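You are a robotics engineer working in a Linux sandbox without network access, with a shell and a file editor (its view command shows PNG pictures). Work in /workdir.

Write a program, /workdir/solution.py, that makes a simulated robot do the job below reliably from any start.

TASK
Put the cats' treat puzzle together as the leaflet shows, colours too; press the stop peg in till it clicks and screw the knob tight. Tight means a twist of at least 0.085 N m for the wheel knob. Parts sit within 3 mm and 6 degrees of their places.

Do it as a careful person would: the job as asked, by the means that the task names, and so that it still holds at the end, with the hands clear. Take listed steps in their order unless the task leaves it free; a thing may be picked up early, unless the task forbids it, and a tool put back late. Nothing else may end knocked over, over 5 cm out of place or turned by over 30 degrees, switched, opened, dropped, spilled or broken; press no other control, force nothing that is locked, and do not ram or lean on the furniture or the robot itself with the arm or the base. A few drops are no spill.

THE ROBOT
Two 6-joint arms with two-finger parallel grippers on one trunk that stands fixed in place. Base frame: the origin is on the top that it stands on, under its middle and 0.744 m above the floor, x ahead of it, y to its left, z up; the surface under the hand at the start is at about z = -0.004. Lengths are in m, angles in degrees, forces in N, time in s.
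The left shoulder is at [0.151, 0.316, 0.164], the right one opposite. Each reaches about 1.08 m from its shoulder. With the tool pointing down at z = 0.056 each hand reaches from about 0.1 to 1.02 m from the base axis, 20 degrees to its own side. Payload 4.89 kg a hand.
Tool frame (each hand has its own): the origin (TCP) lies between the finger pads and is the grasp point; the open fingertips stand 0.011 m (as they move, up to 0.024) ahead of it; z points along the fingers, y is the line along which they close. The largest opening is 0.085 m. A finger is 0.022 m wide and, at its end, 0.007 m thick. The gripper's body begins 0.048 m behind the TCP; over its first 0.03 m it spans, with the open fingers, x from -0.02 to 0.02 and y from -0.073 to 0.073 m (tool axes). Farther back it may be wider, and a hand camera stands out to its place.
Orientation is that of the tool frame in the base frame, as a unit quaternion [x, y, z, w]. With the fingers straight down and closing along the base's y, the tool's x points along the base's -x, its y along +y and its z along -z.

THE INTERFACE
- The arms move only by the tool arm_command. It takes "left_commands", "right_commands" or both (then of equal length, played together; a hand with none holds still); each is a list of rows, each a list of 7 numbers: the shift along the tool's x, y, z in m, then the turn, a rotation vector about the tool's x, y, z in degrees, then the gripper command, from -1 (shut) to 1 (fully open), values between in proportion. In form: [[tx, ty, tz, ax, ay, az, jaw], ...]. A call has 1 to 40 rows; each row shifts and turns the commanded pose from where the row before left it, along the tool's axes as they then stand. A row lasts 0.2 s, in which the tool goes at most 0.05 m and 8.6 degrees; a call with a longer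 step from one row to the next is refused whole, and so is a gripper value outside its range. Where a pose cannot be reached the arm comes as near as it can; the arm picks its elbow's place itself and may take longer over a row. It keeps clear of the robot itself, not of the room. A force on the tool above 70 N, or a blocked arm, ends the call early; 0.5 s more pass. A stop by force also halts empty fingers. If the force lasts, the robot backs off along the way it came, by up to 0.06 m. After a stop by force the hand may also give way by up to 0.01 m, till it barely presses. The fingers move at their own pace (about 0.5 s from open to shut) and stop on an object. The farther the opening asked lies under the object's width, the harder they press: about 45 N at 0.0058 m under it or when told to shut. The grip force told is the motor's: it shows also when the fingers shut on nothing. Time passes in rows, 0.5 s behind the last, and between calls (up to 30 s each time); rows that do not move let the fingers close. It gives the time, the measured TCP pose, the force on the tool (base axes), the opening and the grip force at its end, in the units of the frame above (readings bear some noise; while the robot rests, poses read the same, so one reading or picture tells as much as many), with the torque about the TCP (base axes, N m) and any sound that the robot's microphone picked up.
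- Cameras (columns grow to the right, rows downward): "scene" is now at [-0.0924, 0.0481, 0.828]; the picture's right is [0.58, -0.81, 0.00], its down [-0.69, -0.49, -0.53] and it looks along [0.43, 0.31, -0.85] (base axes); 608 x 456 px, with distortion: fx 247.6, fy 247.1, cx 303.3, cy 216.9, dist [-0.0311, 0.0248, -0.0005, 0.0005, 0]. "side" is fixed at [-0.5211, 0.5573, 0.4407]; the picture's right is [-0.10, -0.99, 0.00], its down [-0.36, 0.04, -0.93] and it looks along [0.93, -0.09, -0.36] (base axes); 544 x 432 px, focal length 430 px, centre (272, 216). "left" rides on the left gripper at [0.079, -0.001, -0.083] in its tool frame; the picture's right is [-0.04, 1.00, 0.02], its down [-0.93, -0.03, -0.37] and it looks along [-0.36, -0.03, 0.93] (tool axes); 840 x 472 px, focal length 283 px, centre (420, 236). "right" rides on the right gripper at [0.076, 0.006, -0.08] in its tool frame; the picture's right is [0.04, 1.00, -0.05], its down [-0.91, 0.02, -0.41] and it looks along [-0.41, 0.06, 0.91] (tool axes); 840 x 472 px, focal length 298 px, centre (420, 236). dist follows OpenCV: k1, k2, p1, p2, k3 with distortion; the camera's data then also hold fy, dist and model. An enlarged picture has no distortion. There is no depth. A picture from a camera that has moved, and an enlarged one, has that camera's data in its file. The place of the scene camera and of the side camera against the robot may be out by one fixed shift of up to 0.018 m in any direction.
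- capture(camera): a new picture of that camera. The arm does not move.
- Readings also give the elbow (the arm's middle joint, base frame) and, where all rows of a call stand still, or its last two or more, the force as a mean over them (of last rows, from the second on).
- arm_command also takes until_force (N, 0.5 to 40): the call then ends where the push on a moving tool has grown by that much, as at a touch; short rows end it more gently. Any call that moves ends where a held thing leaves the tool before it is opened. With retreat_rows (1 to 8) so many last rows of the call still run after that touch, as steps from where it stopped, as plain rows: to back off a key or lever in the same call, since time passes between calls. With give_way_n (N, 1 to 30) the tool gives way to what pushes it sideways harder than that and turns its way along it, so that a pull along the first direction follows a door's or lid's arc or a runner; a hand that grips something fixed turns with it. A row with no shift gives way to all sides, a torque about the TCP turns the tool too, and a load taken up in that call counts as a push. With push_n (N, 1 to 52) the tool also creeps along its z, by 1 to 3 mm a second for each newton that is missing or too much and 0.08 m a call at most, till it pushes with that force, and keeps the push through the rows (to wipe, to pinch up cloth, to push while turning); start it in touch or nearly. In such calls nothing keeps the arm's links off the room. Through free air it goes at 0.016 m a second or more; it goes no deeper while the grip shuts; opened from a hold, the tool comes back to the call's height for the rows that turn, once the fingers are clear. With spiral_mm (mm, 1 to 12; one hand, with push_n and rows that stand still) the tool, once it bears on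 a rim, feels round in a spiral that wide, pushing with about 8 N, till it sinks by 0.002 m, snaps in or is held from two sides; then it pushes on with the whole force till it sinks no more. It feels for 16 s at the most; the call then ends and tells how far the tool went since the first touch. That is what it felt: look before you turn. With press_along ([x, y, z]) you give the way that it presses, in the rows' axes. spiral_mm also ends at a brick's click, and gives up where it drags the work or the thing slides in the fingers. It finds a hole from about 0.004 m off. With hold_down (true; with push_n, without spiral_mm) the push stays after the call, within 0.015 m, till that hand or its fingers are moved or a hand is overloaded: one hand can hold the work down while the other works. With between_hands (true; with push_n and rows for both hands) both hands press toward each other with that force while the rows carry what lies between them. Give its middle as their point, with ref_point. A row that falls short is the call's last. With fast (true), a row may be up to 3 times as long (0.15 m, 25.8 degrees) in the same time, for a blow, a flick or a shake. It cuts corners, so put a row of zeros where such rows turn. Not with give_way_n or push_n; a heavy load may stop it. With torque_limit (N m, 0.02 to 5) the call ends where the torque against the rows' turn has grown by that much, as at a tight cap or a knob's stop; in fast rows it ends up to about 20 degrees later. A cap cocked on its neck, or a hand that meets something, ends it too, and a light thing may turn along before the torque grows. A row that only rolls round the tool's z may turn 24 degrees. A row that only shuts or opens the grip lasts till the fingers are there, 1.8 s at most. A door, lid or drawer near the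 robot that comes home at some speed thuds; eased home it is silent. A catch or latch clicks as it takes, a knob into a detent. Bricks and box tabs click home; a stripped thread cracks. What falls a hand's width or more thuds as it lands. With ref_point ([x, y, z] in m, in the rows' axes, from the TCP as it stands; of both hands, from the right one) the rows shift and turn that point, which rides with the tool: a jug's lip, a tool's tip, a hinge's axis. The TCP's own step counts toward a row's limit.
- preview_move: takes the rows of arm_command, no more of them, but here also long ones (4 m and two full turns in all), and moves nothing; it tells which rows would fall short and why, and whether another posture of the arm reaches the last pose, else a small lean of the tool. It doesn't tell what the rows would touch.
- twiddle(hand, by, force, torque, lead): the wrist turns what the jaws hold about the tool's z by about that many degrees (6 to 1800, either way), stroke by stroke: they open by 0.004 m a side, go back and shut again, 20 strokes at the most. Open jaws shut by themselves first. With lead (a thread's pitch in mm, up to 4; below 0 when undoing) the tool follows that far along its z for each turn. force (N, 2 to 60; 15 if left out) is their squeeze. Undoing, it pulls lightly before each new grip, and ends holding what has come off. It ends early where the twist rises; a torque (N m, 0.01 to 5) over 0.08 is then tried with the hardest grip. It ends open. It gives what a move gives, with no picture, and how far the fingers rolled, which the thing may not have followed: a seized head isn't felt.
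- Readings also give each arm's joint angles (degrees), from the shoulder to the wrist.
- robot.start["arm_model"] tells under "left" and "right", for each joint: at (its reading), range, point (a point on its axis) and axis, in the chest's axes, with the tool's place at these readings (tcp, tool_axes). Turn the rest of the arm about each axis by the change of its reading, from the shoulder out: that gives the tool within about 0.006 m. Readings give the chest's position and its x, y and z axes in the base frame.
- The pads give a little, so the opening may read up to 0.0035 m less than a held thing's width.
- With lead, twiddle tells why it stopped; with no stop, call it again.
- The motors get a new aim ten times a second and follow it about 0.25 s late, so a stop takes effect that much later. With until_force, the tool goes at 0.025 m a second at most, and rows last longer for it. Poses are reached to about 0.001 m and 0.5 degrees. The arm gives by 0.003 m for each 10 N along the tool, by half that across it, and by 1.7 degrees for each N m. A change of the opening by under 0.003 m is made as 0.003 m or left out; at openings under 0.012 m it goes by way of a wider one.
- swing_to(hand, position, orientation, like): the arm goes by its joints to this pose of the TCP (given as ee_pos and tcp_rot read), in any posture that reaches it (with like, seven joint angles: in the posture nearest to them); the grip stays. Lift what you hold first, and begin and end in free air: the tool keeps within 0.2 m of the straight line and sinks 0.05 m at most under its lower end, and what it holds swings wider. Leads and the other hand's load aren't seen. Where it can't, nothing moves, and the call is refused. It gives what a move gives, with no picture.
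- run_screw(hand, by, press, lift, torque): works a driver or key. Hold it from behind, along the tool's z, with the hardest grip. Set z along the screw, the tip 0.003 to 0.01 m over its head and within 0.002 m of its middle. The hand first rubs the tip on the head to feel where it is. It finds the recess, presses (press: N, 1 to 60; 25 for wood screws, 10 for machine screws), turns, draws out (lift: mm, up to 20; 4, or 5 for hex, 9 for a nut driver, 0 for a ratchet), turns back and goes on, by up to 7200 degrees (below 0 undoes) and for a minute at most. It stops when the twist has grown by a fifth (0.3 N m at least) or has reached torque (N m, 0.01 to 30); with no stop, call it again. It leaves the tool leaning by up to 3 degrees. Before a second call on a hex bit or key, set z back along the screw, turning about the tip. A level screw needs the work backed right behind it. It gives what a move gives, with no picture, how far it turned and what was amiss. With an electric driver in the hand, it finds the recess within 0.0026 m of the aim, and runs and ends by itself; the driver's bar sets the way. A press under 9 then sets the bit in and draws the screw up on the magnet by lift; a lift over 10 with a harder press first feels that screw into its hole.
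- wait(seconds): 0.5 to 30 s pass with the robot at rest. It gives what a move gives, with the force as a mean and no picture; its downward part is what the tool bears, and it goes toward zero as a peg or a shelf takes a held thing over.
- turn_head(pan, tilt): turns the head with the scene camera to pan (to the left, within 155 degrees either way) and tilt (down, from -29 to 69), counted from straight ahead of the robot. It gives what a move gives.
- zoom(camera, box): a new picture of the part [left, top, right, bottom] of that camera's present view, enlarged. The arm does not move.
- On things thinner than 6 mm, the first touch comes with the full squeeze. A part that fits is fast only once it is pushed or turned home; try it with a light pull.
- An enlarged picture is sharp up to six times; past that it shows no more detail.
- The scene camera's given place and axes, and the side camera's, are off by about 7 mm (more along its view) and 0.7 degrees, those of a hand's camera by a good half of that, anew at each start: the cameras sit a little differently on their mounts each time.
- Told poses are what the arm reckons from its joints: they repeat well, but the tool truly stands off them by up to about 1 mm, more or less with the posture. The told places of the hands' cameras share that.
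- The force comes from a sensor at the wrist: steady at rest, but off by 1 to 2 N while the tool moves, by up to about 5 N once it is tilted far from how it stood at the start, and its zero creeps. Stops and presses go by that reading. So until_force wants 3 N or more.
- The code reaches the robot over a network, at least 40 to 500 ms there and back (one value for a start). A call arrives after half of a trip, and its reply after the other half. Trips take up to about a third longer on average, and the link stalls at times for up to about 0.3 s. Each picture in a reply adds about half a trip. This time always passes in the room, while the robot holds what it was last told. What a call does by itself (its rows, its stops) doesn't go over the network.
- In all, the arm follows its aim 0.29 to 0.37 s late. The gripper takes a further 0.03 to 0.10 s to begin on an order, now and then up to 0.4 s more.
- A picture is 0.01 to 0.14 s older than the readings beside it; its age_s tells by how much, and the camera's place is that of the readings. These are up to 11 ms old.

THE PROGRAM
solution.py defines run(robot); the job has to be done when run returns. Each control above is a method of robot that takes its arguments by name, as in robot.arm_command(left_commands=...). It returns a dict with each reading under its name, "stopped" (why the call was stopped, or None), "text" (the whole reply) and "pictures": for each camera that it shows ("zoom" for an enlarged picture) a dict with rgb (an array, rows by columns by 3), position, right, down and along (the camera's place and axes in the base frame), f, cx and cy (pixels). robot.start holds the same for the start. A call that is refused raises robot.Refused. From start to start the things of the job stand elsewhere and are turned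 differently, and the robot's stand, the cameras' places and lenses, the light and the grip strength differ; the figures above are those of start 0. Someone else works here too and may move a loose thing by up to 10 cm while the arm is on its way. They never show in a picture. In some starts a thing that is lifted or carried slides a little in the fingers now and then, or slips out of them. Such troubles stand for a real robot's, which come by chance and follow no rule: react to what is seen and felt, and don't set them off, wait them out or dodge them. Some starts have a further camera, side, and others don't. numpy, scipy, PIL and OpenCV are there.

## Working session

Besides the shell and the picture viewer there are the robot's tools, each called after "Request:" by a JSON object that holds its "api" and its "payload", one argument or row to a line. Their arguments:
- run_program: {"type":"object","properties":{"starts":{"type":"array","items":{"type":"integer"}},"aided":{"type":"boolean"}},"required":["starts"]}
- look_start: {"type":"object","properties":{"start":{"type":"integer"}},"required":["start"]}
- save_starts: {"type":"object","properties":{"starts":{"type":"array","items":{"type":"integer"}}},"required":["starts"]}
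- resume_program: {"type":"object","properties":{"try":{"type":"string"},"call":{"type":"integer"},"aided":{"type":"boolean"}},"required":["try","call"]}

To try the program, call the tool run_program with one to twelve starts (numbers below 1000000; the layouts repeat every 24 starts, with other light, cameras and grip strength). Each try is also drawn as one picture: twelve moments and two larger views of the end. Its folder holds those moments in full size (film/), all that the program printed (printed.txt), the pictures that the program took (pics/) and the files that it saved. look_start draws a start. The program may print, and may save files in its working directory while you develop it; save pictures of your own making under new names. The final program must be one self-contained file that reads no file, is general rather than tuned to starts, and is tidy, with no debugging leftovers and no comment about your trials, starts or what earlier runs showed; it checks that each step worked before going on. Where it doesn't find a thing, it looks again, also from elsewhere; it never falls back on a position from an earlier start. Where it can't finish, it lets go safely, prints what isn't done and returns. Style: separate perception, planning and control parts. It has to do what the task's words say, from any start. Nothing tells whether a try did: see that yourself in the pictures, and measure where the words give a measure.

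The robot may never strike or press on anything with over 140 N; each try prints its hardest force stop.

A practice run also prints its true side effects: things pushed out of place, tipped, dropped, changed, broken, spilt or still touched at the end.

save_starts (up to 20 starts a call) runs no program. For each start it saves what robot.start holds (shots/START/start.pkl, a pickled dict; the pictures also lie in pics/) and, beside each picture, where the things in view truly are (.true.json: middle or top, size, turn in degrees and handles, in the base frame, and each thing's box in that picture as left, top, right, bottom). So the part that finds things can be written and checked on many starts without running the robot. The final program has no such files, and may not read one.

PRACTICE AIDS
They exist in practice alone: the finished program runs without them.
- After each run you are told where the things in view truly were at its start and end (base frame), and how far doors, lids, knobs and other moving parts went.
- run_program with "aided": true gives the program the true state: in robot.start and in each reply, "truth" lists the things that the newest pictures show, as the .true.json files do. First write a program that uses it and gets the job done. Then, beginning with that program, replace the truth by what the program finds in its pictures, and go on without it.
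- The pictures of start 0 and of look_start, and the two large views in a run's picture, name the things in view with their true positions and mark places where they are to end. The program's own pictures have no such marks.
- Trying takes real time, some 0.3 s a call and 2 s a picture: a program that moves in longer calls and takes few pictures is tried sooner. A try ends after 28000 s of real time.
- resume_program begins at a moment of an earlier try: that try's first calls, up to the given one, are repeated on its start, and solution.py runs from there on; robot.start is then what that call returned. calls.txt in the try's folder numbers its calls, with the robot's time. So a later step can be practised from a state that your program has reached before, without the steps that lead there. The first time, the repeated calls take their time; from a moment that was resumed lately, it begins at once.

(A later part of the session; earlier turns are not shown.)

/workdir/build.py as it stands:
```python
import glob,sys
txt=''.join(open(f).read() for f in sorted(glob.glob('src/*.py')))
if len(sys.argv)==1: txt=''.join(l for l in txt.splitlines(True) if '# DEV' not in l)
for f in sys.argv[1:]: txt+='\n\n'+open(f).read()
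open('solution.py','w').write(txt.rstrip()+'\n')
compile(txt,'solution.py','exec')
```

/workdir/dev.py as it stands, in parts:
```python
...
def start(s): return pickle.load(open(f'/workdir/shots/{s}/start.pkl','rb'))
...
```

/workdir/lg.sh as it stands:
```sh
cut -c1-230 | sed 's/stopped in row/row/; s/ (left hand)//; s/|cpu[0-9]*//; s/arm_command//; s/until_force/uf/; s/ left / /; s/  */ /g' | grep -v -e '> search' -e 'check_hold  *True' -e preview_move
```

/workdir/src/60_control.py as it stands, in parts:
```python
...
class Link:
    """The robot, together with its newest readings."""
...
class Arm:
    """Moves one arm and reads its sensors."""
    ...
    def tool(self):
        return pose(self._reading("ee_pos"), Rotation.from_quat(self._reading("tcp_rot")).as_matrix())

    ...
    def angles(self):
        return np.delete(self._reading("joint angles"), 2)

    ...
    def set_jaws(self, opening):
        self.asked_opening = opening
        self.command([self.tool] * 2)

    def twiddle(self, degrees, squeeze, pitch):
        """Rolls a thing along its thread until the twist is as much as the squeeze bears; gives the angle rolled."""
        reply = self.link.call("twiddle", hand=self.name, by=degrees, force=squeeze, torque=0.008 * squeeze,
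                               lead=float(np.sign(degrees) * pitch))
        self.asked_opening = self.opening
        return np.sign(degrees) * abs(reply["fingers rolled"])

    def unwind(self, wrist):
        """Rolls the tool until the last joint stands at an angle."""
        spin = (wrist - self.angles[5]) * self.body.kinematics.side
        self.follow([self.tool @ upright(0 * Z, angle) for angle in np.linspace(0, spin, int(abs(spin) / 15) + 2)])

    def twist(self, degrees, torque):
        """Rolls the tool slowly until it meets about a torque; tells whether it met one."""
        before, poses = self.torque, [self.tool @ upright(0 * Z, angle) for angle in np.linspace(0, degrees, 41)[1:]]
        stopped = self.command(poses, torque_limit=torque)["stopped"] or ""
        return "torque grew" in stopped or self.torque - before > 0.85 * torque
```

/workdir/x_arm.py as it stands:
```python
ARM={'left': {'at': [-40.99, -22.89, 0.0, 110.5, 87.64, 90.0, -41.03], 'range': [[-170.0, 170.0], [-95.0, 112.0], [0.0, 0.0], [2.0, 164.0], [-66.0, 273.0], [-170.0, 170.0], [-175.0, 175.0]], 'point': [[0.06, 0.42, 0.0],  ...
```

```bash
cd /workdir && cat src/00*.py src/10*.py && cat judge.py ev.py j2.py; ls runs | tail -30
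```

```text
"""Assembles the cats' treat puzzle by sight and touch."""
import itertools
import re
from collections import Counter
from contextlib import suppress
from dataclasses import dataclass, field, replace

import cv2
import numpy as np
from scipy import ndimage
from scipy.optimize import least_squares, minimize
from scipy.sparse.csgraph import dijkstra
from scipy.spatial import ConvexHull
from scipy.spatial.transform import Rotation

MM = 0.001
X, Y, Z = np.eye(3)


class Setback(Exception):
    """A step did not work out; the job may try it again."""


# ======================================================================================
# Geometry
# ======================================================================================

def unit(v):
    return v / np.maximum(np.linalg.norm(v, axis=-1, keepdims=True), 1e-12)


def wrap(angle, period=360.0):
    return (angle + period / 2) % period - period / 2


def turn(axis, degrees):
    return Rotation.from_rotvec(np.radians(degrees) * np.asarray(axis, float)).as_matrix()


def pose(position=(0, 0, 0), axes=np.eye(3)):
    frame = np.eye(4)
    frame[:3, :3], frame[:3, 3] = axes, position
    return frame


def upright(position, yaw=0.0):
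    return pose(position, turn(Z, yaw))


def small_pose(six):
    """Pose from a shift in mm and a rotation vector in degrees."""
    return pose(np.asarray(six[:3]) * MM, cv2.Rodrigues(np.radians(six[3:6]))[0])


def inverse(frame):
    return pose(-frame[:3, :3].T @ frame[:3, 3], frame[:3, :3].T)


def shifted(frame, shift):
    return pose(frame[:3, 3] + shift, frame[:3, :3])


def apply(frame, points):
    return np.asarray(points, float) @ frame[:3, :3].T + frame[:3, 3]


def heading(vector):
    return np.degrees(np.arctan2(vector[1], vector[0]))


def yaw_of(frame):
    return heading(frame[:3, 0])


def lean_of(frame):
    return np.degrees(np.arccos(np.clip(frame[2, 2], -1, 1)))


def gap(a, b):
    """Distance and angle between two poses."""
    cosine = (np.trace(a[:3, :3].T @ b[:3, :3]) - 1) / 2
    return np.linalg.norm(a[:3, 3] - b[:3, 3]), np.degrees(np.arccos(np.clip(cosine, -1, 1)))


def straight(a, b, step=0.04, angle=8.0):
    """Poses along the straight way from a (left out) to b."""
    distance, swing = gap(a, b)
    count = int(max(1, np.ceil(distance / step), np.ceil(swing / angle)))
    spin = Rotation.from_matrix(a[:3, :3].T @ b[:3, :3]).as_rotvec()
    return [pose(a[:3, 3] + (b[:3, 3] - a[:3, 3]) * k, a[:3, :3] @ cv2.Rodrigues(spin * k)[0])
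            for k in np.arange(1, count + 1) / count]


# ======================================================================================
# What the puzzle looks like, in mm for a board 300 mm long; the true scale is measured
# ======================================================================================

def ring(radius, z, centre=(0, 0), count=48):
    a = np.arange(count) * 2 * np.pi / count
    return np.c_[centre[0] + radius * np.cos(a), centre[1] + radius * np.sin(a), np.full(count, z)]


def lathe(*profile):
    """Corner points of a convex round solid, from (radius, height) pairs."""
    return np.vstack([ring(radius, z) for radius, z in profile])


def slab(length, width, corner, low, high):
    """Corner points of a plate with rounded corners."""
    return np.vstack([ring(corner, z, (i * (length / 2 - corner), j * (width / 2 - corner)), 16)
                      for z in (low, high) for i in (-1, 1) for j in (-1, 1)])


@dataclass(eq=False)
class Shape:
    """A kind of part; its origin is the middle of the face that it stands on."""
    name: str
    solids: list          # convex pieces
    grip_width: float
    grip_low: float       # how far down the fingertips go
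    period: float = 0.0   # degrees after which it looks the same again; 0 if it is round
    hole: tuple = None    # centre, radius, and lower and upper end of the lit wall of a hole in its top
    bare: int = 0         # how many of its lowest pieces do not have its colour
    falls: tuple = ()     # axis and angle of each way in which it can lie when it is not upright
    tipping: float = 30.0  # degrees of lean from which it surely drops back on its foot

    def __post_init__(self):
        self.points = np.vstack(self.solids)
        self.height = self.points[:, 2].max()
        self.radius = np.linalg.norm(self.points[:, :2], axis=1).max()


SLIDER = Shape("slider", [slab(50, 44, 5, 0.4, 5.6), slab(48, 28, 5, 6, 12.6), lathe((8, 13), (8, 20)),
                          lathe((8, 20), (9.5, 22), (9.5, 32), (7.5, 34))], 19, 20, 180,
               falls=((X, 115), (Y, 95), (Y, 127)), tipping=42)
CUP = Shape("cup", [lathe((20.5, 0), (23, 2.5), (23, 29), (22, 30))], 46, 18, hole=((0, 0), 20, 5, 30),
            falls=((Y, 90), (Y, 180)))
DOME = Shape("dome", [lathe((17, 0), (19.4, 2.5), (19.4, 6)),
                      lathe((25, 6), (25, 9), (21.5, 14), (16.5, 17.5), (7, 21)),
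                      lathe((7, 21), (8.5, 23.5), (8.5, 31.5), (7.6, 33.5), (5.5, 34.5))], 17, 22.5,
             falls=((Y, 126),), tipping=42)
PEG = Shape("stop peg", [lathe((5.5, 0), (7, 2), (7, 12)), lathe((10, 12), (10, 28), (8, 30))], 20, 19.5, bare=1,
            falls=((Y, 90), (Y, 180)), tipping=0)
WHEEL = Shape("wheel", [lathe((40, 0), (40, 5), (39, 6)), lathe((12, 6), (12, 17), (11, 18))], 24, 8.5, 360,
              hole=((27, 0), 9, 0, 6))
KNOB = Shape("knob", [lathe((10.5, 0), (10.5, 3)), lathe((13.2, 3), (13.2, 12)),
                      lathe((12, 12), (9.5, 15), (5, 16.5), (0.5, 17))], 27, 3, falls=((Y, 90), (Y, 180)))
SHAPES = {"red": (SLIDER, DOME), "yellow": (SLIDER, DOME), "blue": (SLIDER, DOME), "green": (WHEEL,),
          "steel": (CUP,), "black": (PEG, KNOB)}

BOARD_SIZE = np.array([300.0, 190.0, 26.0])
WELLS = [(-115.0, 45.0), (-45.0, 45.0), (25.0, 45.0)]
WELL_RADIUS, WELL_DEPTH = 23.5, 12.0
TRACK_Y = -50.0
SLIDER_STOPS = [(-94.5, TRACK_Y), (-44.0, TRACK_Y), (6.5, TRACK_Y)]
TRACK_ENTRY = (81.0, TRACK_Y)
RAIL_ENDS, RAIL_OUTER, RAIL_INNER, RAIL_HEIGHT = (-148.0, 50.0), 31.2, 14.6, 12.0
PEG_HOLE, PEG_HOLE_RADIUS, PEG_DEPTH, CATCH_DEPTH = (62.0, TRACK_Y), 7.2, 12.0, 8.0
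STUD, STUD_HEIGHT, AXLE_HEIGHT, THREAD_LENGTH = (102.0, 45.0), 27.5, 18.5, 5.0
TREAT_HOLE_OFFSET, TREAT_HOLE_RADIUS = 26.0, 9.0
DOME_DEPTH = 6.0

# The leaflet is measured in its own width; its origin is the middle of its lower edge.
LEAFLET_LEAN, LEAFLET_HEIGHT, LEAFLET_DEPTH = 60.0, 0.73, 0.46
PLAN_MIDDLE, PLAN_LENGTH = (0.3025, 0.116, 0.0), 0.261  # the finished puzzle, drawn from above
LEAFLET_PRINT = [  # how dark its print is, from afar
    " ::::...::.:.: :                ",
    " ..::::.:.:::..:                ",
    ".     .::     .::     :..     *.",
    "      ...     ... ..  ...     . ",
    "  *:.      :::.. :::::..::::::. ",
    " *####*:  ::::::::::::::**:::::.",
    " ######: .**#*:::***#*:::***#::.",
    "  .:*##   .::**: ..::::. .::*:: ",
    "      .      ..:     .:.    ... ",
    "..    .#:     ... #.#.*::    .#.",
    " .......         ..             ",
    ".::::::: .::..   .:**     .:.   ",
    ".**:#:::.:::::.. ::::...*:###   ",
    ".**:::::.:***::..***::..:::*:.  ",
    " .:::::.  ..::.   .:::..:::::.  ",
    "   .....            ....::...   ",
    "..    .#  .#:.       ..:::....  ",
    "          *#####:.   :########  ",
    "    .    *#####*###  :########  ",
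    ".::.:    #########:  :#######*  ",
    ".:::::.   :*######   *#######*  ",
    ".:::::.      ..*#:   *#######*  ",
    ".:::::..........................",
]


def placed_solids(solids, frame, scale):
    return [apply(frame, solid * scale) for solid in solids]


@dataclass(eq=False)
class Part:
    shape: Shape
    colour: str
    frame: np.ndarray
    score: float = 1.0
    fitted: bool = False  # whether it has been set down at its place on the board
    sunk: float = 0.0     # mm of it that are down in a hole

    @property
    def position(self):
        return self.frame[:3, 3]

    @property
    def name(self):
        return f"{self.colour} {self.shape.name}"

    @property
    def sure(self):
        return self.fitted or self.score > (0.8 if self.colour == "black" or self.toppled else 0.7)

    @property
    def toppled(self):
        return lean_of(self.frame) > 45

    @property
    def in_track(self):
        return self.shape is SLIDER and self.sunk > 0

    @property
    def period(self):
        """Degrees about the vertical after which it looks the same again."""
        return self.shape.period if abs(self.frame[2, 2]) > 0.98 else 360.0

    def middle(self, scale):
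        return apply(self.frame, Z * self.shape.height * scale / 2)

    def pieces(self, coloured=False):
        """Its convex pieces, or only those that have its colour, as far as they are not down in a hole."""
        return [np.maximum(solid, (-np.inf, -np.inf, self.sunk))
                for solid in self.shape.solids[self.shape.bare * coloured:] if solid[:, 2].max() > self.sunk]

    def solids(self, scale, coloured=False):
        return placed_solids(self.pieces(coloured), self.frame, scale)


def resting(shape, scale, place, axes):
    """The pose of a part that has the given axes and touches a flat, with its middle over a place."""
    offset = np.r_[axes[:2, 2] * shape.height / 2, (shape.points @ axes[2]).min()]
    return pose(place - offset * scale, axes)


@dataclass
class Scene:
    """All that is known of the table. The board's origin is the middle of its top face."""
    table: float = 0.0
    scale: float = MM
    board: np.ndarray = None
    leaflet: np.ndarray = None
    leaflet_width: float = 0.0
    edges: list = field(default_factory=list)   # of the table, as (point, inward normal)
    parts: list = field(default_factory=list)

    @property
    def walls(self):
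        """The table is open on the side that the leaflet faces; its other edges count as walls."""
        return [(point, normal) for point, normal in self.edges if normal @ self.leaflet[:3, 1] < 0.7]

    def from_edge(self, points):
        """How far inside of the table's edges points lie."""
        return np.min([(points - point) @ normal for point, normal in self.edges] + [points[..., 0] * 0 + 1], axis=0)

    def on_board(self, place, height=0.0, yaw=0.0):
        return self.board @ upright(np.array([*place, height]) * self.scale, yaw)


"""judge.py RUN : offsets of all parts from their seats, from the truth of an aided run's last wide picture"""
from dev import *
import sys
def judge(T,scale,colours=None):
    g=lambda n:[t for t in T if t['name'].endswith(n)]
    b=g('board')[0];F=upright([*b['centre'][:2],0],b['yaw'])
    loc=lambda t:apply(inverse(F),t['centre'])[:2]/MM
    s=scale/MM
    fixed=[(t,min(WELLS,key=lambda w:np.linalg.norm(loc(t)-np.multiply(w,s)))) for t in g('cup')]+[(t,STUD) for t in g('knob')]+[(t,PEG_HOLE) for t in g('peg')]+[(b,(0,0))]
    F0=F
    def res(x): return np.concatenate([apply(inverse(F0@upright([x[0]*MM,x[1]*MM,0],x[2])),t['centre'])[:2]/MM-np.multiply(w,s) for t,w in fixed])
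    x=least_squares(res,np.zeros(3),loss='cauchy').x;F=F0@upright([x[0]*MM,x[1]*MM,0],x[2])
    out=[];order=[]
    top=b['centre'][2]-0.75*scale
    for n,places,h,per in (('slider',SLIDER_STOPS,17.2,180),('peg',[PEG_HOLE],3,0),('cup',WELLS,3,0),('dome',WELLS,29.2,0),('wheel',[STUD],9,360),('knob',[STUD],27,0)):
        P=sorted(g(n),key=lambda t:loc(t)[0])
        if len(P)!=len(places): out.append(n+' MISSING');continue
        d=[np.linalg.norm(loc(t)-np.multiply(w,s)) for t,w in zip(P,places)]
        z=[(t['centre'][2]-top)/MM-h*s for t in P]
        y=[abs(wrap(t['yaw']-yaw_of(F),per)) if per else 0 for t in P]
        tl=[t.get('tilt',0) or 0 for t in P]
        bad=max(d)>2.2 or max(np.abs(z))>1.6 or max(y)>4.5 or max(tl)>3
        out.append('%s %.1f z%+.1f%s%s'%(n,max(d),max(z,key=abs),' %.0f°'%max(y) if per else '',' !!!' if bad else ''))
        if n in('slider','dome'): order.append([t['name'].split()[0] for t in P])
    return ' | '.join(out)+' '+'/'.join(''.join(c[0] for c in o) for o in order)+('' if colours is None or tuple(order)==tuple(colours) else ' COLOURS!!!')
if __name__=='__main__':
    for d in sorted(glob.glob('runs/'+sys.argv[1]+'*')):
        L=pickle.load(open(d+'/looks.pkl','rb'))
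        l=max(L[-14:],key=lambda l:(len(l['truth'] or []),l['n']))
        m=re.search(r'read_leaflet +(\(.*\))',open(d+'/log.txt').read())
        print(d[9:],judge(l['truth'],l['scene']['scale'],m and eval(m.group(1))))
import pickle,sys,numpy as np,re,glob
def wrap(a,p=360): return (a+p/2)%p-p/2
def events(d,names=('puzzle board','treat wheel','puzzle leaflet')):
    L=pickle.load(open(d+'/looks.pkl','rb'));last={}
    marks=[(int(m.group(1)),m.group(2)) for m in re.finditer(r'\[(\d+)\|.*?\] > (.*)',open(d+'/log.txt').read())]
    for l in L:
        for t in l['truth'] or []:
            if t['name'] not in names: continue
            if t['name'] in last:
                n,o=last[t['name']]
                dd=np.subtract(t['centre'],o['centre'])*1000;dy=wrap(t['yaw']-o['yaw'])
                if (np.linalg.norm(dd)>3.5 or abs(dy)>1.5) and abs(dd[2])<1.5:
                    print(d[5:],t['name'],n,'->',l['n'],dd[:2].round(),dy,[m for k,m in marks if k<=n][-1:]+[m for k,m in marks if n<k<l['n']][:3])
            last[t['name']]=l['n'],t
if __name__=='__main__':
    for d in sorted(glob.glob('runs/'+sys.argv[1]+'*')): events(d)
"""j2.py RUN : summary of an unaided run from its logs"""
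import glob,sys,re
for d in sorted(glob.glob('runs/'+sys.argv[1]+'*')):
    t=open(d+'/log.txt').read()
    print(d[9:],re.findall(r'rolled: (\d+)',t),'low scores',[s for s in re.findall(r'(?:inspect.* sc|fit sc) ([\d.]+)',t) if float(s)<0.72],'track False',t.count('False \n'),'scans',t.count('scan '),'aside',t.count('set_aside'),re.findall(r'cpu\d+',t)[-1])
032_start56
032_start57
032_start58
032_start59
033_start56
033_start60
033_start61
033_start62
033_start63
033_start64
033_start65
033_start66
033_start67
033_start68
033_start69
033_start70
034_start69
035_start71
035_start72
035_start73
035_start74
035_start75
035_start76
035_start77
035_start78
035_start79
035_start80
035_start81
035_start82
036_start77
```

```bash
cd /workdir && for r in 035_start77 035_start79 033_start69 035_start71; do echo "== $r"; awk '/> insert black stop peg/,/check_seat black stop/' runs/$r/log.txt | sh lg.sh; done; cat runs/036_start77/printed.txt
```

```text
== 035_start77
[212|295s] > insert black stop peg
[215|302s] track_board black stop peg True err [-0.06 0.45] 0.3 z -0.7
[216|302s] in hand: expected err [-0.34 0.06 -1.3 ] yaw 0.0 tilt 0/0.4 sc 1.00 | fit err [-0.35 0.25 -1.12] yaw 0.0 tilt 0/0.5 sc 1.00 True
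[219|305s] track_board black stop peg True err [0.03 0.29] 0.3 z -0.7
[220|305s] in hand: expected err [ 0.48 0.18 -0.87] yaw 0.0 tilt 0/0.3 sc 1.00 | fit err [ 0.41 0.21 -0.87] yaw 0.0 tilt 0/0.3 sc 1.00 True
[222|309s] {'uf': 4} [0.2239, 0.2518, 0.0617] F [0.6, 0.0, 1.6] open 0.018 ['row 8: FORCE']
[223|311s] {'uf': 8} [0.2239, 0.2519, 0.0608] F [0.1, -0.2, 3.1] open 0.018 ['row 6: FORCE']
[224|314s] {'uf': 12} [0.2234, 0.2521, 0.0576] F [0.8, -0.1, 1.0] open 0.018 ['row 7: FORCE']
[227|318s] lower short 1.5
[229|321s] > press_home black stop peg
[229|321s] > touch_top black stop peg
[237|326s] approach black stop peg tilt 8
[238|326s] track_board True err [-0.16 -0.43] 0.5 z -0.7
[242|334s] {'uf': 3.0} [0.2185, 0.2556, 0.0666] F [0.7, -0.2, 1.0] open 0.0 ['row 10: FORCE']
[243|336s] {'push_n': 20} [0.2209, 0.2553, 0.0651] F [0.4, 0.3, 21.0] open 0.0 []
[244|339s] {'push_n': 35} [0.2215, 0.2552, 0.0642] F [-0.5, -0.5, 36.2] open 0.0 []
[245|341s] {'push_n': 45} [0.2216, 0.2552, 0.064] F [-3.3, 0.2, 45.7] open 0.0 []
[246|344s] {'push_n': 52} [0.2217, 0.2552, 0.0639] F [-4.7, 0.7, 51.7] open 0.0 []
[249|348s] {'uf': 3.0} [0.2186, 0.2557, 0.0664] F [0.7, -0.4, 0.8] open 0.0 ['row 3: FORCE']
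[250|350s] !! SETBACK the stop peg does not click home
[250|350s] > press_home black stop peg
[250|350s] > touch_top black stop peg
[258|353s] approach black stop peg tilt 8
[259|353s] track_board True err [-0.1 -0.61] 0.4 z -0.7
[263|360s] {'uf': 3.0} [0.219, 0.2564, 0.0664] F [0.8, -0.4, 0.8] open 0.0 ['row 9: FORCE']
[264|362s] {'push_n': 20} [0.2205, 0.2558, 0.0651] F [1.3, -1.6, 19.1] open 0.0 []
[265|365s] {'push_n': 35} [0.2212, 0.2553, 0.0642] F [-3.0, -0.1, 36.5] open 0.0 []
[266|367s] {'push_n': 45} [0.2216, 0.2554, 0.064] F [-4.9, 0.5, 42.9] open 0.0 []
[267|370s] {'push_n': 52} [0.2206, 0.2551, 0.0609] F [0.0, -0.9, 1.6] open 0.0 ['heard: snap', 'row 8: the force on the tool passed its limit at 124 N (the readings are from after th
[269|373s] {'uf': 3.0} [0.2204, 0.2558, 0.0611] F [0.1, -0.2, 0.9] open 0.0 ['row 7: FORCE']
[271|375s] track_board True err [-0.08 -0.93] 0.4 z -0.7
[272|375s] inspect black stop peg True err [-0.57 -1.31 -0.62] yaw 0.0 tilt 2/0.0 sc 0.84
[272|375s] check_seat black stop peg off [-0.09 0.51 -0.02] -0.0
== 035_start79
[220|364s] > insert black stop peg
[224|375s] track_board black stop peg True err [-0.63 -0.55] 0.2 z -0.1
[225|375s] in hand: expected err [ 0.35 -0.1 -0.92] yaw 0.0 tilt 0/0.2 sc 1.00 | fit err [ 0.02 0.28 -1.65] yaw 0.0 tilt 0/0.6 sc 0.97 True
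[228|378s] track_board black stop peg True err [-0.54 -0.56] 0.2 z -0.1
[229|378s] in hand: expected err [-0.86 0.36 -0.94] yaw 0.0 tilt 1/0.1 sc 1.00 | fit err [-0.81 0.44 -1. ] yaw 0.0 tilt 1/0.1 sc 0.69 True
[231|384s] {'uf': 4} [0.1761, 0.2191, 0.0605] F [-0.8, 0.9, 1.7] open 0.018 ['row 10: FORCE']
[233|387s] lower short 0.9
[235|391s] > press_home black stop peg
[235|391s] > touch_top black stop peg
[243|398s] approach black stop peg tilt 8
[244|398s] track_board True err [ 0.31 -0.51] 0.2 z -0.1
[248|405s] {'uf': 3.0} [0.1742, 0.2397, 0.0716] F [0.1, 0.2, 0.6] open 0.0 ['row 8: FORCE']
[249|408s] {'push_n': 20} [0.1766, 0.2383, 0.069] F [0.7, -0.8, 19.5] open 0.0 []
[250|411s] {'push_n': 35} [0.1767, 0.2383, 0.0687] F [-3.1, 1.8, 34.9] open 0.0 []
[251|413s] {'push_n': 45} [0.1764, 0.2384, 0.0658] F [-0.4, 0.1, 0.9] open 0.0 ['heard: snap', 'row 8: the force on the tool passed its limit at 70 N (the readings are from after the
[253|417s] {'uf': 3.0} [0.1748, 0.2388, 0.0659] F [-0.1, 0.5, 0.3] open 0.0 ['row 8: FORCE']
[255|419s] track_board True err [ 0.64 -0.47] 0.3 z -0.1
[256|419s] inspect black stop peg True err [ 0.51 -0.05 -0.12] yaw 0.0 tilt 1/0.0 sc 0.87
[256|419s] check_seat black stop peg off [ 0.17 0.05 -0.02] -0.0
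== 033_start69
[208|288s] > insert black stop peg
[211|292s] track_board black stop peg True err [-1.15 -0.48] 0.2 z 0.3
[212|292s] in hand: expected err [-1.18 -0.18 0.08] yaw 0.0 tilt 0/0.3 sc 1.00 | fit err [-1.26 -0.19 0.03] yaw 0.0 tilt 0/0.3 sc 1.00 True
[215|295s] track_board black stop peg True err [-0.95 -0.28] 0.2 z 0.3
[216|295s] in hand: expected err [-0.94 -0.5 0.53] yaw 0.0 tilt 0/0.0 sc 1.00 | fit err [-0.84 -0.25 0.37] yaw 0.0 tilt 0/0.1 sc 1.00 True
[218|299s] {'uf': 4} [0.2367, 0.0921, 0.0583] F [0.1, -0.2, 1.4] open 0.0184 ['row 8: FORCE']
[219|301s] {'uf': 8} [0.237, 0.092, 0.0579] F [-0.1, -0.4, 2.2] open 0.0184 ['row 5: FORCE']
[220|303s] {'uf': 12} [0.2372, 0.0923, 0.0572] F [0.6, 0.2, 3.3] open 0.0184 ['row 7: FORCE']
[223|309s] lower short 1.5
[225|312s] > press_home black stop peg
[225|312s] > touch_top black stop peg
[227|315s] approach black stop peg tilt 0
[228|315s] track_board True err [-1.11 -1.16] 0.2 z 0.3
[232|322s] {'uf': 3.0} [0.237, 0.0908, 0.0633] F [-0.2, 0.0, 0.7] open 0.0 ['row 10: FORCE']
[233|325s] {'push_n': 20} [0.2374, 0.0903, 0.0629] F [-4.0, 3.5, 20.5] open 0.0 []
[234|327s] {'push_n': 35} [0.2377, 0.0901, 0.0618] F [-6.5, 3.2, 34.0] open 0.0 []
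[235|328s] {'push_n': 45} [0.2377, 0.0905, 0.0577] F [0.2, -0.3, 2.2] open 0.0 ['heard: snap', 'row 4: the force on the tool passed its limit at 82 N (the readings are from after the
[237|332s] {'uf': 3.0} [0.2364, 0.0909, 0.0577] F [-0.7, -0.7, 0.6] open 0.0 ['row 7: FORCE']
[239|333s] track_board True err [-1.07 -0.98] 0.2 z 0.3
[240|333s] inspect black stop peg True err [-1.36 -0.99 -0.32] yaw 0.0 tilt 1/0.0 sc 0.91
[240|333s] check_seat black stop peg off [-0.14 0.04 -0.04] 0.0
== 035_start71
[237|286s] > insert black stop peg
[240|291s] track_board black stop peg True err [ 0.64 -0.42] -0.2 z -0.9
[241|291s] in hand: expected err [-0.05 -0.01 -0.3 ] yaw 0.0 tilt 0/0.4 sc 1.00 | fit err [ 0.54 -0.07 -0.48] yaw 0.0 tilt 0/0.4 sc 0.93 True
[244|293s] track_board black stop peg True err [ 0.69 -0.39] -0.2 z -0.9
[245|293s] in hand: expected err [ 0.46 -0.58 -0.88] yaw 0.0 tilt 0/0.1 sc 1.00 | fit err [ 0.52 -0.45 -0.77] yaw 0.0 tilt 0/0.1 sc 1.00 True
[247|297s] {'uf': 4} [0.3067, 0.3462, 0.0633] F [0.3, 0.0, 0.7] open 0.0179 ['row 10: FORCE']
[248|299s] {'uf': 8} [0.3068, 0.3455, 0.0622] F [-0.3, 0.3, 2.1] open 0.0179 ['row 7: FORCE']
[251|303s] lower short 1.1
[253|306s] > press_home black stop peg
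[253|306s] > touch_top black stop peg
[255|308s] approach black stop peg tilt 0
[256|308s] track_board True err [ 0.33 -0.6 ] -0.1 z -0.9
[260|315s] {'uf': 3.0} [0.3066, 0.3453, 0.0687] F [0.4, 0.5, 0.2] open 0.0 ['row 10: FORCE']
[261|317s] {'push_n': 20} [0.3072, 0.3455, 0.0674] F [-3.5, -2.0, 20.8] open 0.0 []
[262|319s] {'push_n': 35} [0.3072, 0.3455, 0.0629] F [-6.7, -2.3, 33.4] open 0.0 ['heard: snap']
[265|323s] {'uf': 3.0} [0.3067, 0.3447, 0.0633] F [0.5, 0.4, -0.1] open 0.0 ['row 5: FORCE']
[267|325s] track_board True err [ 0.43 -0.4 ] -0.1 z -0.9
[268|325s] inspect black stop peg True err [-0.37 -0.68 -0.73] yaw 0.0 tilt 0/0.0 sc 0.96
[268|325s] check_seat black stop peg off [-0.01 0.05 -0.05] -0.0
[0.2234 0.2521 0.0558] [ 0.8 -0.2  1.6] 79.2
20 [0.2234 0.2518 0.0553] [-1.4  2.8 19.5] 
35 [0.2235 0.2517 0.0501] [-8.   4.7 34. ]  heard: snap
```

```bash
cd /workdir && awk '/> insert black knob/,/check_seat black knob/' runs/035_start81/log.txt | sh lg.sh; echo; awk '/> screw_tight/,/check_seat black knob/' runs/035_start80/log.txt | sh lg.sh
```

```text
[399|482s] > insert black knob
[403|491s] track_board black knob True err [0.73 1.14] -0.2 z 0.2
[404|491s] in hand: expected err [0.47 1.3 1.13] yaw 0.0 tilt 0/0.4 sc 1.00 | fit err [0.56 1.02 1. ] yaw 0.0 tilt 0/0.4 sc 0.95 True
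[407|493s] track_board black knob True err [0.81 1.09] -0.1 z 0.2
[408|493s] in hand: expected err [0.34 0.42 0.4 ] yaw 0.0 tilt 1/0.3 sc 1.00 | fit err [0.44 0.62 0.62] yaw 0.0 tilt 1/0.4 sc 0.95 True
[410|497s] {'uf': 4} [0.4633, 0.1971, 0.0745] F [-0.5, 0.1, -3.0] open 0.0256 ['row 8: FORCE']
[412|499s] lower short 1.6
[413|531s] twiddle {'hand': 'left', 'by': 360, 'force': 2.5, 'torque': 0.02, 'lead': 1.0} [0.4633, 0.1973, 0.0731] F [0.2, 0.4, -0.6] tq 0.01 open 0.0381 ['fingers rolled: 360.0']
[414|533s] > screw_tight black knob
[416|540s] approach black knob tilt 0
[417|540s] track_board True err [0.52 1.17] -0.3 z 0.2
[418|540s] inspect black knob True err [ 0.66 0.84 -0.85] yaw 0.0 tilt 0/0.0 sc 0.92
[421|604s] twiddle {'hand': 'left', 'by': 900, 'force': 2.5, 'torque': 0.02, 'lead': 1.0} [0.463, 0.1974, 0.0702] F [-0.3, 0.8, -0.3] tq 0.00 open 0.0392 ['fingers rolled: 840.0']
[426|633s] twiddle {'hand': 'left', 'by': 900, 'force': 2.5, 'torque': 0.02, 'lead': 1.0} [0.4573, 0.1824, 0.0699] F [0.1, -0.1, -0.3] tq -0.01 open 0.0384 ['fingers rolled: 8.0', 'stopped: the twist at the wrist rose 
[431|660s] twiddle {'hand': 'left', 'by': 900, 'force': 2.5, 'torque': 0.02, 'lead': 1.0} [0.4566, 0.1824, 0.0698] F [-0.2, -0.4, -0.4] tq -0.01 open 0.0387 ['fingers rolled: 6.0', 'stopped: the twist at the wrist rose
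[436|692s] twiddle {'hand': 'left', 'by': 900, 'force': 4, 'torque': 0.032, 'lead': 1.0} [0.4559, 0.1831, 0.0701] F [-0.1, -0.4, -0.3] tq 0.00 open 0.0381 ['fingers rolled: 60.0', 'stopped: the twist at the wrist rose 
[441|722s] twiddle {'hand': 'left', 'by': 900, 'force': 4, 'torque': 0.032, 'lead': 1.0} [0.455, 0.184, 0.0698] F [0.0, -0.5, 0.6] tq -0.01 open 0.0384 ['fingers rolled: 64.0', 'stopped: the twist at the wrist rose to 
[446|784s] twiddle {'hand': 'left', 'by': 900, 'force': 6, 'torque': 0.048, 'lead': 1.0} [0.4535, 0.1835, 0.068] F [0.1, 0.4, 0.8] tq -0.02 open 0.0387 ['fingers rolled: 403.0', 'stopped: the twist at the wrist rose to
[451|816s] twiddle {'hand': 'left', 'by': 900, 'force': 9, 'torque': 0.07200000000000001, 'lead': 1.0} [0.4531, 0.1845, 0.0671] F [0.2, 0.3, -0.5] tq -0.01 open 0.0384 ['fingers rolled: 204.0', 'stopped: the twist at t
[453|820s] {'torque_limit': 0.2} [0.453, 0.1845, 0.0673] F [1.0, 0.4, 0.0] tq 0.13 open 0.0256 ['row 4: the torque grew by the amount asked']
[455|823s] > touch_top black knob
[457|827s] approach black knob tilt 0
[458|827s] track_board False err [1.14 0.82] 0.4 z 0.2
[460|830s] approach black knob tilt 0
[461|830s] track_board True err [1.16 0.91] 0.4 z 0.2
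[465|838s] {'uf': 3.0} [0.4538, 0.1837, 0.0813] F [-0.6, 0.4, 0.8] open 0.0 ['row 16: FORCE']
[467|840s] track_board True err [1.35 0.94] 0.4 z 0.2
[468|840s] inspect black knob True err [0.83 0.93 0.28] yaw 0.0 tilt 0/0.0 sc 0.95
[468|840s] check_seat black knob off [ 0.05 -0.09 0.08] -0.0

[488|617s] > screw_tight black knob
[490|619s] approach black knob tilt 0
[491|619s] track_board True err [0.9 0.52] -0.6 z 0.2
[492|619s] inspect black knob True err [ 0.29 1.08 -1.17] yaw 0.0 tilt 0/0.0 sc 0.93
[495|638s] twiddle {'hand': 'left', 'by': 900, 'force': 2.5, 'torque': 0.02, 'lead': 1.0} [0.3723, 0.2722, 0.072] F [0.1, -0.8, -0.6] tq 0.01 open 0.0423 ['fingers rolled: 51.0', 'stopped: the twist at the wrist rose t
[500|714s] twiddle {'hand': 'left', 'by': 900, 'force': 2.5, 'torque': 0.02, 'lead': 1.0} [0.3711, 0.2725, 0.0686] F [0.1, -1.0, -0.8] tq 0.00 open 0.0417 ['fingers rolled: 900.0']
[505|744s] twiddle {'hand': 'left', 'by': 900, 'force': 2.5, 'torque': 0.02, 'lead': 1.0} [0.3698, 0.2727, 0.0685] F [0.5, -0.8, -1.2] tq -0.01 open 0.0417 ['fingers rolled: 83.0', 'stopped: the twist at the wrist rose
[510|817s] twiddle {'hand': 'left', 'by': 900, 'force': 4, 'torque': 0.032, 'lead': 1.0} [0.3683, 0.2729, 0.0664] F [-0.2, -0.5, -0.8] tq 0.00 open 0.0423 ['fingers rolled: 900.0']
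[515|851s] twiddle {'hand': 'left', 'by': 900, 'force': 4, 'torque': 0.032, 'lead': 1.0} [0.3678, 0.2731, 0.0662] F [0.1, -0.3, -1.0] tq -0.01 open 0.042 ['fingers rolled: 154.0', 'stopped: the twist at the wrist rose 
[517|863s] {'torque_limit': 0.2} [0.3677, 0.2731, 0.0663] F [-0.4, -0.9, -0.9] tq 0.11 open 0.0284 ['row 37: the torque grew by the amount asked']
[519|866s] > touch_top black knob
[521|868s] approach black knob tilt 0
[522|868s] track_board True err [-0.25 -0.08] -0.4 z 0.2
[528|878s] {'uf': 3.0} [0.3681, 0.2727, 0.0811] F [0.6, -1.3, -0.8] open 0.0 ['row 14: FORCE']
[530|880s] track_board True err [-0.5 0.21] -0.4 z 0.2
[531|880s] inspect black knob True err [0.25 0.75 0.31] yaw 0.0 tilt 0/0.0 sc 0.95
[531|880s] check_seat black knob off [-0.06 -0.15 0.05] 0.0
```

```bash
cd /workdir && for d in runs/03[235]_*; do echo -n "${d#runs/}:$(grep 'heard: snap' $d/log.txt | grep -o "push_n': [0-9]*" | head -1 | cut -d' ' -f2) "; done; echo; sed -n 418,430p runs/035_start81/calls.txt | cut -c1-200; ls runs/035_start81/film; python3 ev.py 035_start81; python3 j2.py 033 | cut -d']' -f1;  python3 j2.py 035 | cut -d']' -f1; python3 j2.py 032 | cut -d']' -f1
```

```text
032_start48:20 032_start49:45 032_start50:35 032_start51:20 032_start52:45 032_start53:45 032_start54:20 032_start55:45 032_start56:20 032_start57:20 032_start58:35 032_start59:45 033_start56:20 033_start60:20 033_start61:20 033_start62:35 033_start63:20 033_start64:20 033_start65:20 033_start66:35 033_start67:20 033_start68:20 033_start69:45 033_start70:35 035_start71:35 035_start72:20 035_start73:20 035_start74:20 035_start75:35 035_start76:35 035_start77:52 035_start78:20 035_start79:45 035_start80:35 035_start81:20 035_start82:20 
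418 540.0 s zoom
419 541.3 s arm_command
420 543.5 s arm_command
421 603.6 s twiddle
422 605.8 s arm_command
423 614.5 s arm_command
424 616.7 s arm_command
425 621.5 s arm_command
426 633.3 s twiddle
427 635.4 s arm_command
428 644.1 s arm_command
429 645.5 s arm_command
430 647.1 s arm_command
00_0s.png
01_34s.png
02_79s.png
03_103s.png
04_136s.png
05_172s.png
06_242s.png
07_303s.png
08_375s.png
09_465s.png
10_722s.png
11_852s.png
035_start81 puzzle board 418 -> 458 [ 18. -18.] -16.0 ['screw_tight black knob', 'touch_top black knob']
035_start81 treat wheel 418 -> 458 [-10. -13.] -15.0 ['screw_tight black knob', 'touch_top black knob']
start56 ['360', '850', '28', '900', '45'
start60 ['360', '900', '721', '708'
start61 ['360', '755', '900', '336'
start62 ['360', '900', '900', '0'
start63 ['360', '273', '900', '502', '163'
start64 ['15', '546', '257', '263', '843', '327'
start65 ['360', '900', '900', '204'
start66 ['360', '900', '102', '744'
start67 ['360', '900', '708'
start68 ['360', '618', '6', '56', '708'
start69 ['360', '640', '37', '28', '37', '644'
start70 ['360', '900', '900', '39'
start71 ['360', '900', '900', '43'
start72 ['360', '900', '900', '153'
start73 ['360', '900', '15', '638', '30'
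start74 ['360', '874', '818'
start75 ['22', '282', '633', '7', '469', '662'
start76 ['360', '900', '287', '35', '129'
start77 ['360', '900', '747', '450'
start78 ['296', '900', '900', '328'
start79 ['360', '900', '634', '13', '196'
start80 ['42', '51', '900', '83', '900', '154'
start81 ['360', '840', '8', '6', '60', '64', '403', '204'
start82 ['360', '900', '541', '1'
start48 ['360', '900', '900', '152'
start49 ['360', '900', '268', '442'
start50 ['360', '900', '821'
start51 ['360', '900', '900', '441'
start52 ['360', '900', '520'
start53 ['360', '900', '900', '298'
start54 ['360', '900', '900', '274'
start55 ['20', '900', '791', '320', '99'
start56 [
start57 ['35', '900', '560', '568', '0'
start58 ['360', '900', '536'
start59 ['360', '900', '900', '38', '0'
```

```bash
cd /workdir && cat > x_test.py <<'E'
def run(robot):
    robot.start.setdefault('arm_model',ARM)
    link=Link(robot);arm=Arm(link,'left');arm.asked_opening=arm.opening
    def show(what):
        t=link.readings['text']
        r=robot.capture(camera='scene')
        T={x['name']:x for x in r.get('truth') or []}
        print(what,arm.tool[:3,3].round(4),arm.angles.round(1),arm.force,arm.opening,[(k,np.round(v['centre'],4).tolist(),v['yaw']) for k,v in T.items() if 'board' in k or 'knob' in k])
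        return t
    show('start');w=arm.angles[5]
    arm.set_jaws(0.018);show('shut')
    arm.twist(24,0.2);show('twist')
    arm.set_jaws(0.034);show('open')
    arm.unwind(w);show('unwind')
    arm.twiddle(900,2.5,1.0);print(show('twiddle'))
E
python3 build.py x_arm.py x_test.py
```

```text
(no output)
```

Request:
{"api": "resume_program", "payload": {
  "try": "035_start81",
  "call": 421,
  "aided": true
}}

```text
start 81: the program ran to its end; ended at 639 s after 11 calls; force stops 0; side effects: the hand isn't clear of tp knob; picture: runs/037_start81/film.png
truly, at the start (base frame, m): puzzle board middle [0.466, 0.305, 0.023], turned -115.0 degrees; blue slider middle [0.554, 0.691, 0.014], turned 93.0 degrees; treat cup middle [0.609, 0.477, 0.012], turned -152.0 degrees; blue dome middle [0.101, 0.108, 0.014], turned -103.0 degrees; yellow slider middle [0.603, 0.636, 0.014], turned 41.0 degrees; treat cup middle [0.497, 0.608, 0.012], turned -179.0 degrees; yellow dome middle [0.427, 0.58, 0.014], turned -131.0 degrees; red slider middle [0.087, 0.26, 0.014], turned -146.0 degrees; treat cup middle [0.244, 0.174, 0.012], turned -161.0 degrees; red dome middle [0.645, 0.754, 0.014], turned -153.0 degrees; treat wheel middle [0.3, 0.123, 0.006], turned -171.0 degrees; stop peg middle [0.269, 0.036, 0.012], turned -155.0 degrees; wheel knob middle [0.171, 0.057, 0.005], turned -110.0 degrees; puzzle leaflet middle [0.658, 0.146, 0.135], turned -131.0 degrees
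truly, at the end (base frame, m): puzzle board middle [0.464, 0.291, 0.023], turned -117.0 degrees; blue slider middle [0.464, 0.396, 0.039], turned 65.0 degrees; treat cup middle [0.523, 0.31, 0.025], turned -164.0 degrees; blue dome middle [0.523, 0.311, 0.05], turned -21.0 degrees; yellow slider middle [0.441, 0.353, 0.039], turned 64.0 degrees; treat cup middle [0.492, 0.249, 0.025], turned 141.0 degrees; yellow dome middle [0.492, 0.25, 0.05], turned 174.0 degrees; red slider middle [0.419, 0.309, 0.039], turned -116.0 degrees; treat cup middle [0.554, 0.371, 0.025], turned -127.0 degrees; red dome middle [0.553, 0.371, 0.05], turned 165.0 degrees; treat wheel middle [0.458, 0.183, 0.031], turned -118.0 degrees; stop peg middle [0.393, 0.26, 0.026], turned -51.0 degrees; wheel knob middle [0.457, 0.183, 0.051], turned -67.0 degrees; puzzle leaflet middle [0.658, 0.146, 0.135], turned -131.0 degrees
start [0.4629 0.1973 0.0704] [  12.     7.9  126.2  134.2   90.  -164.1] [-0.3  0.8 -0.3] 0.0392 [('puzzle board', [0.465, 0.305, 0.023], -115.0), ('wheel knob', [0.462, 0.196, 0.051], -37.0)]
shut [0.4627 0.1973 0.0705] [  12.     7.9  126.2  134.2   90.1 -164. ] [ 0.5 -0.4 -1. ] 0.0256 [('puzzle board', [0.465, 0.305, 0.023], -115.0), ('wheel knob', [0.462, 0.197, 0.051], -38.0)]
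twist [0.4583 0.1833 0.0702] [  14.8    8.7  125.1  133.5   91.6 -175.9] [ 1.3 10.7  0.6] 0.0256 [('puzzle board', [0.464, 0.291, 0.023], -117.0), ('wheel knob', [0.458, 0.183, 0.051], -52.0)]
open [0.4585 0.1836 0.0701] [  14.4    8.7  125.1  133.2   90.9 -176.3] [-0.1  0.7  0. ] 0.0344 [('puzzle board', [0.464, 0.291, 0.023], -117.0), ('wheel knob', [0.458, 0.183, 0.051], -52.0)]
unwind [0.4587 0.182  0.0701] [  15.5    8.9  125.   133.8   92.6 -163.5] [0.6 1.3 0.1] 0.0344 [('puzzle board', [0.464, 0.291, 0.023], -117.0), ('wheel knob', [0.458, 0.183, 0.051], -52.0)]
twiddle [0.4582 0.1829 0.0702] [ 15.3   8.6 125.6 134.7  92.4   3.9] [0.3 0.2 0.2] 0.0387 [('puzzle board', [0.464, 0.291, 0.023], -117.0), ('wheel knob', [0.457, 0.183, 0.051], -67.0)]
time_s: 639.2
left_ee_pos: [0.4582, 0.1829, 0.0702]
left_tcp_rot: [0.099, 0.995, 0.02, 0.008]
left_force: [0.3, 0.2, 0.2]
left_mean force: [0.23, 0.2, 0.04]
left_ft_torque: [-0.01, 0.04, -0.01]
left_opening: 0.0387
left_grip_force: 0.1
left_joint angles: [15.3, 8.6, 0.0, 125.6, 134.7, 92.4, 3.9]
left_elbow: [0.1201, 0.3959, 0.584]
right_ee_pos: [0.2192, -0.0696, 0.5502]
right_tcp_rot: [-0.381, 0.924, 0.001, 0.0]
right_force: [-2.2, 0.4, 1.3]
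right_mean force: [-2.24, 0.46, 1.42]
right_ft_torque: [-0.05, -0.3, -0.03]
right_opening: 0.0851
right_grip_force: 0.0
right_joint angles: [45.1, -9.6, 0.0, 67.3, 57.8, 89.9, 0.3]
right_elbow: [0.0049, -0.465, 0.5829]
chest position: [-0.0001, -0.0001, 0.1641]
chest axes: [[1.0, 0.0, 0.0], [0.0, 1.0, 0.0], [0.0, 0.0, 1.0]]
head pan, tilt: [24.7, 59.8]
fingers rolled: 1.0
strokes: 2
stopped: the twist at the wrist rose to the torque asked for
```

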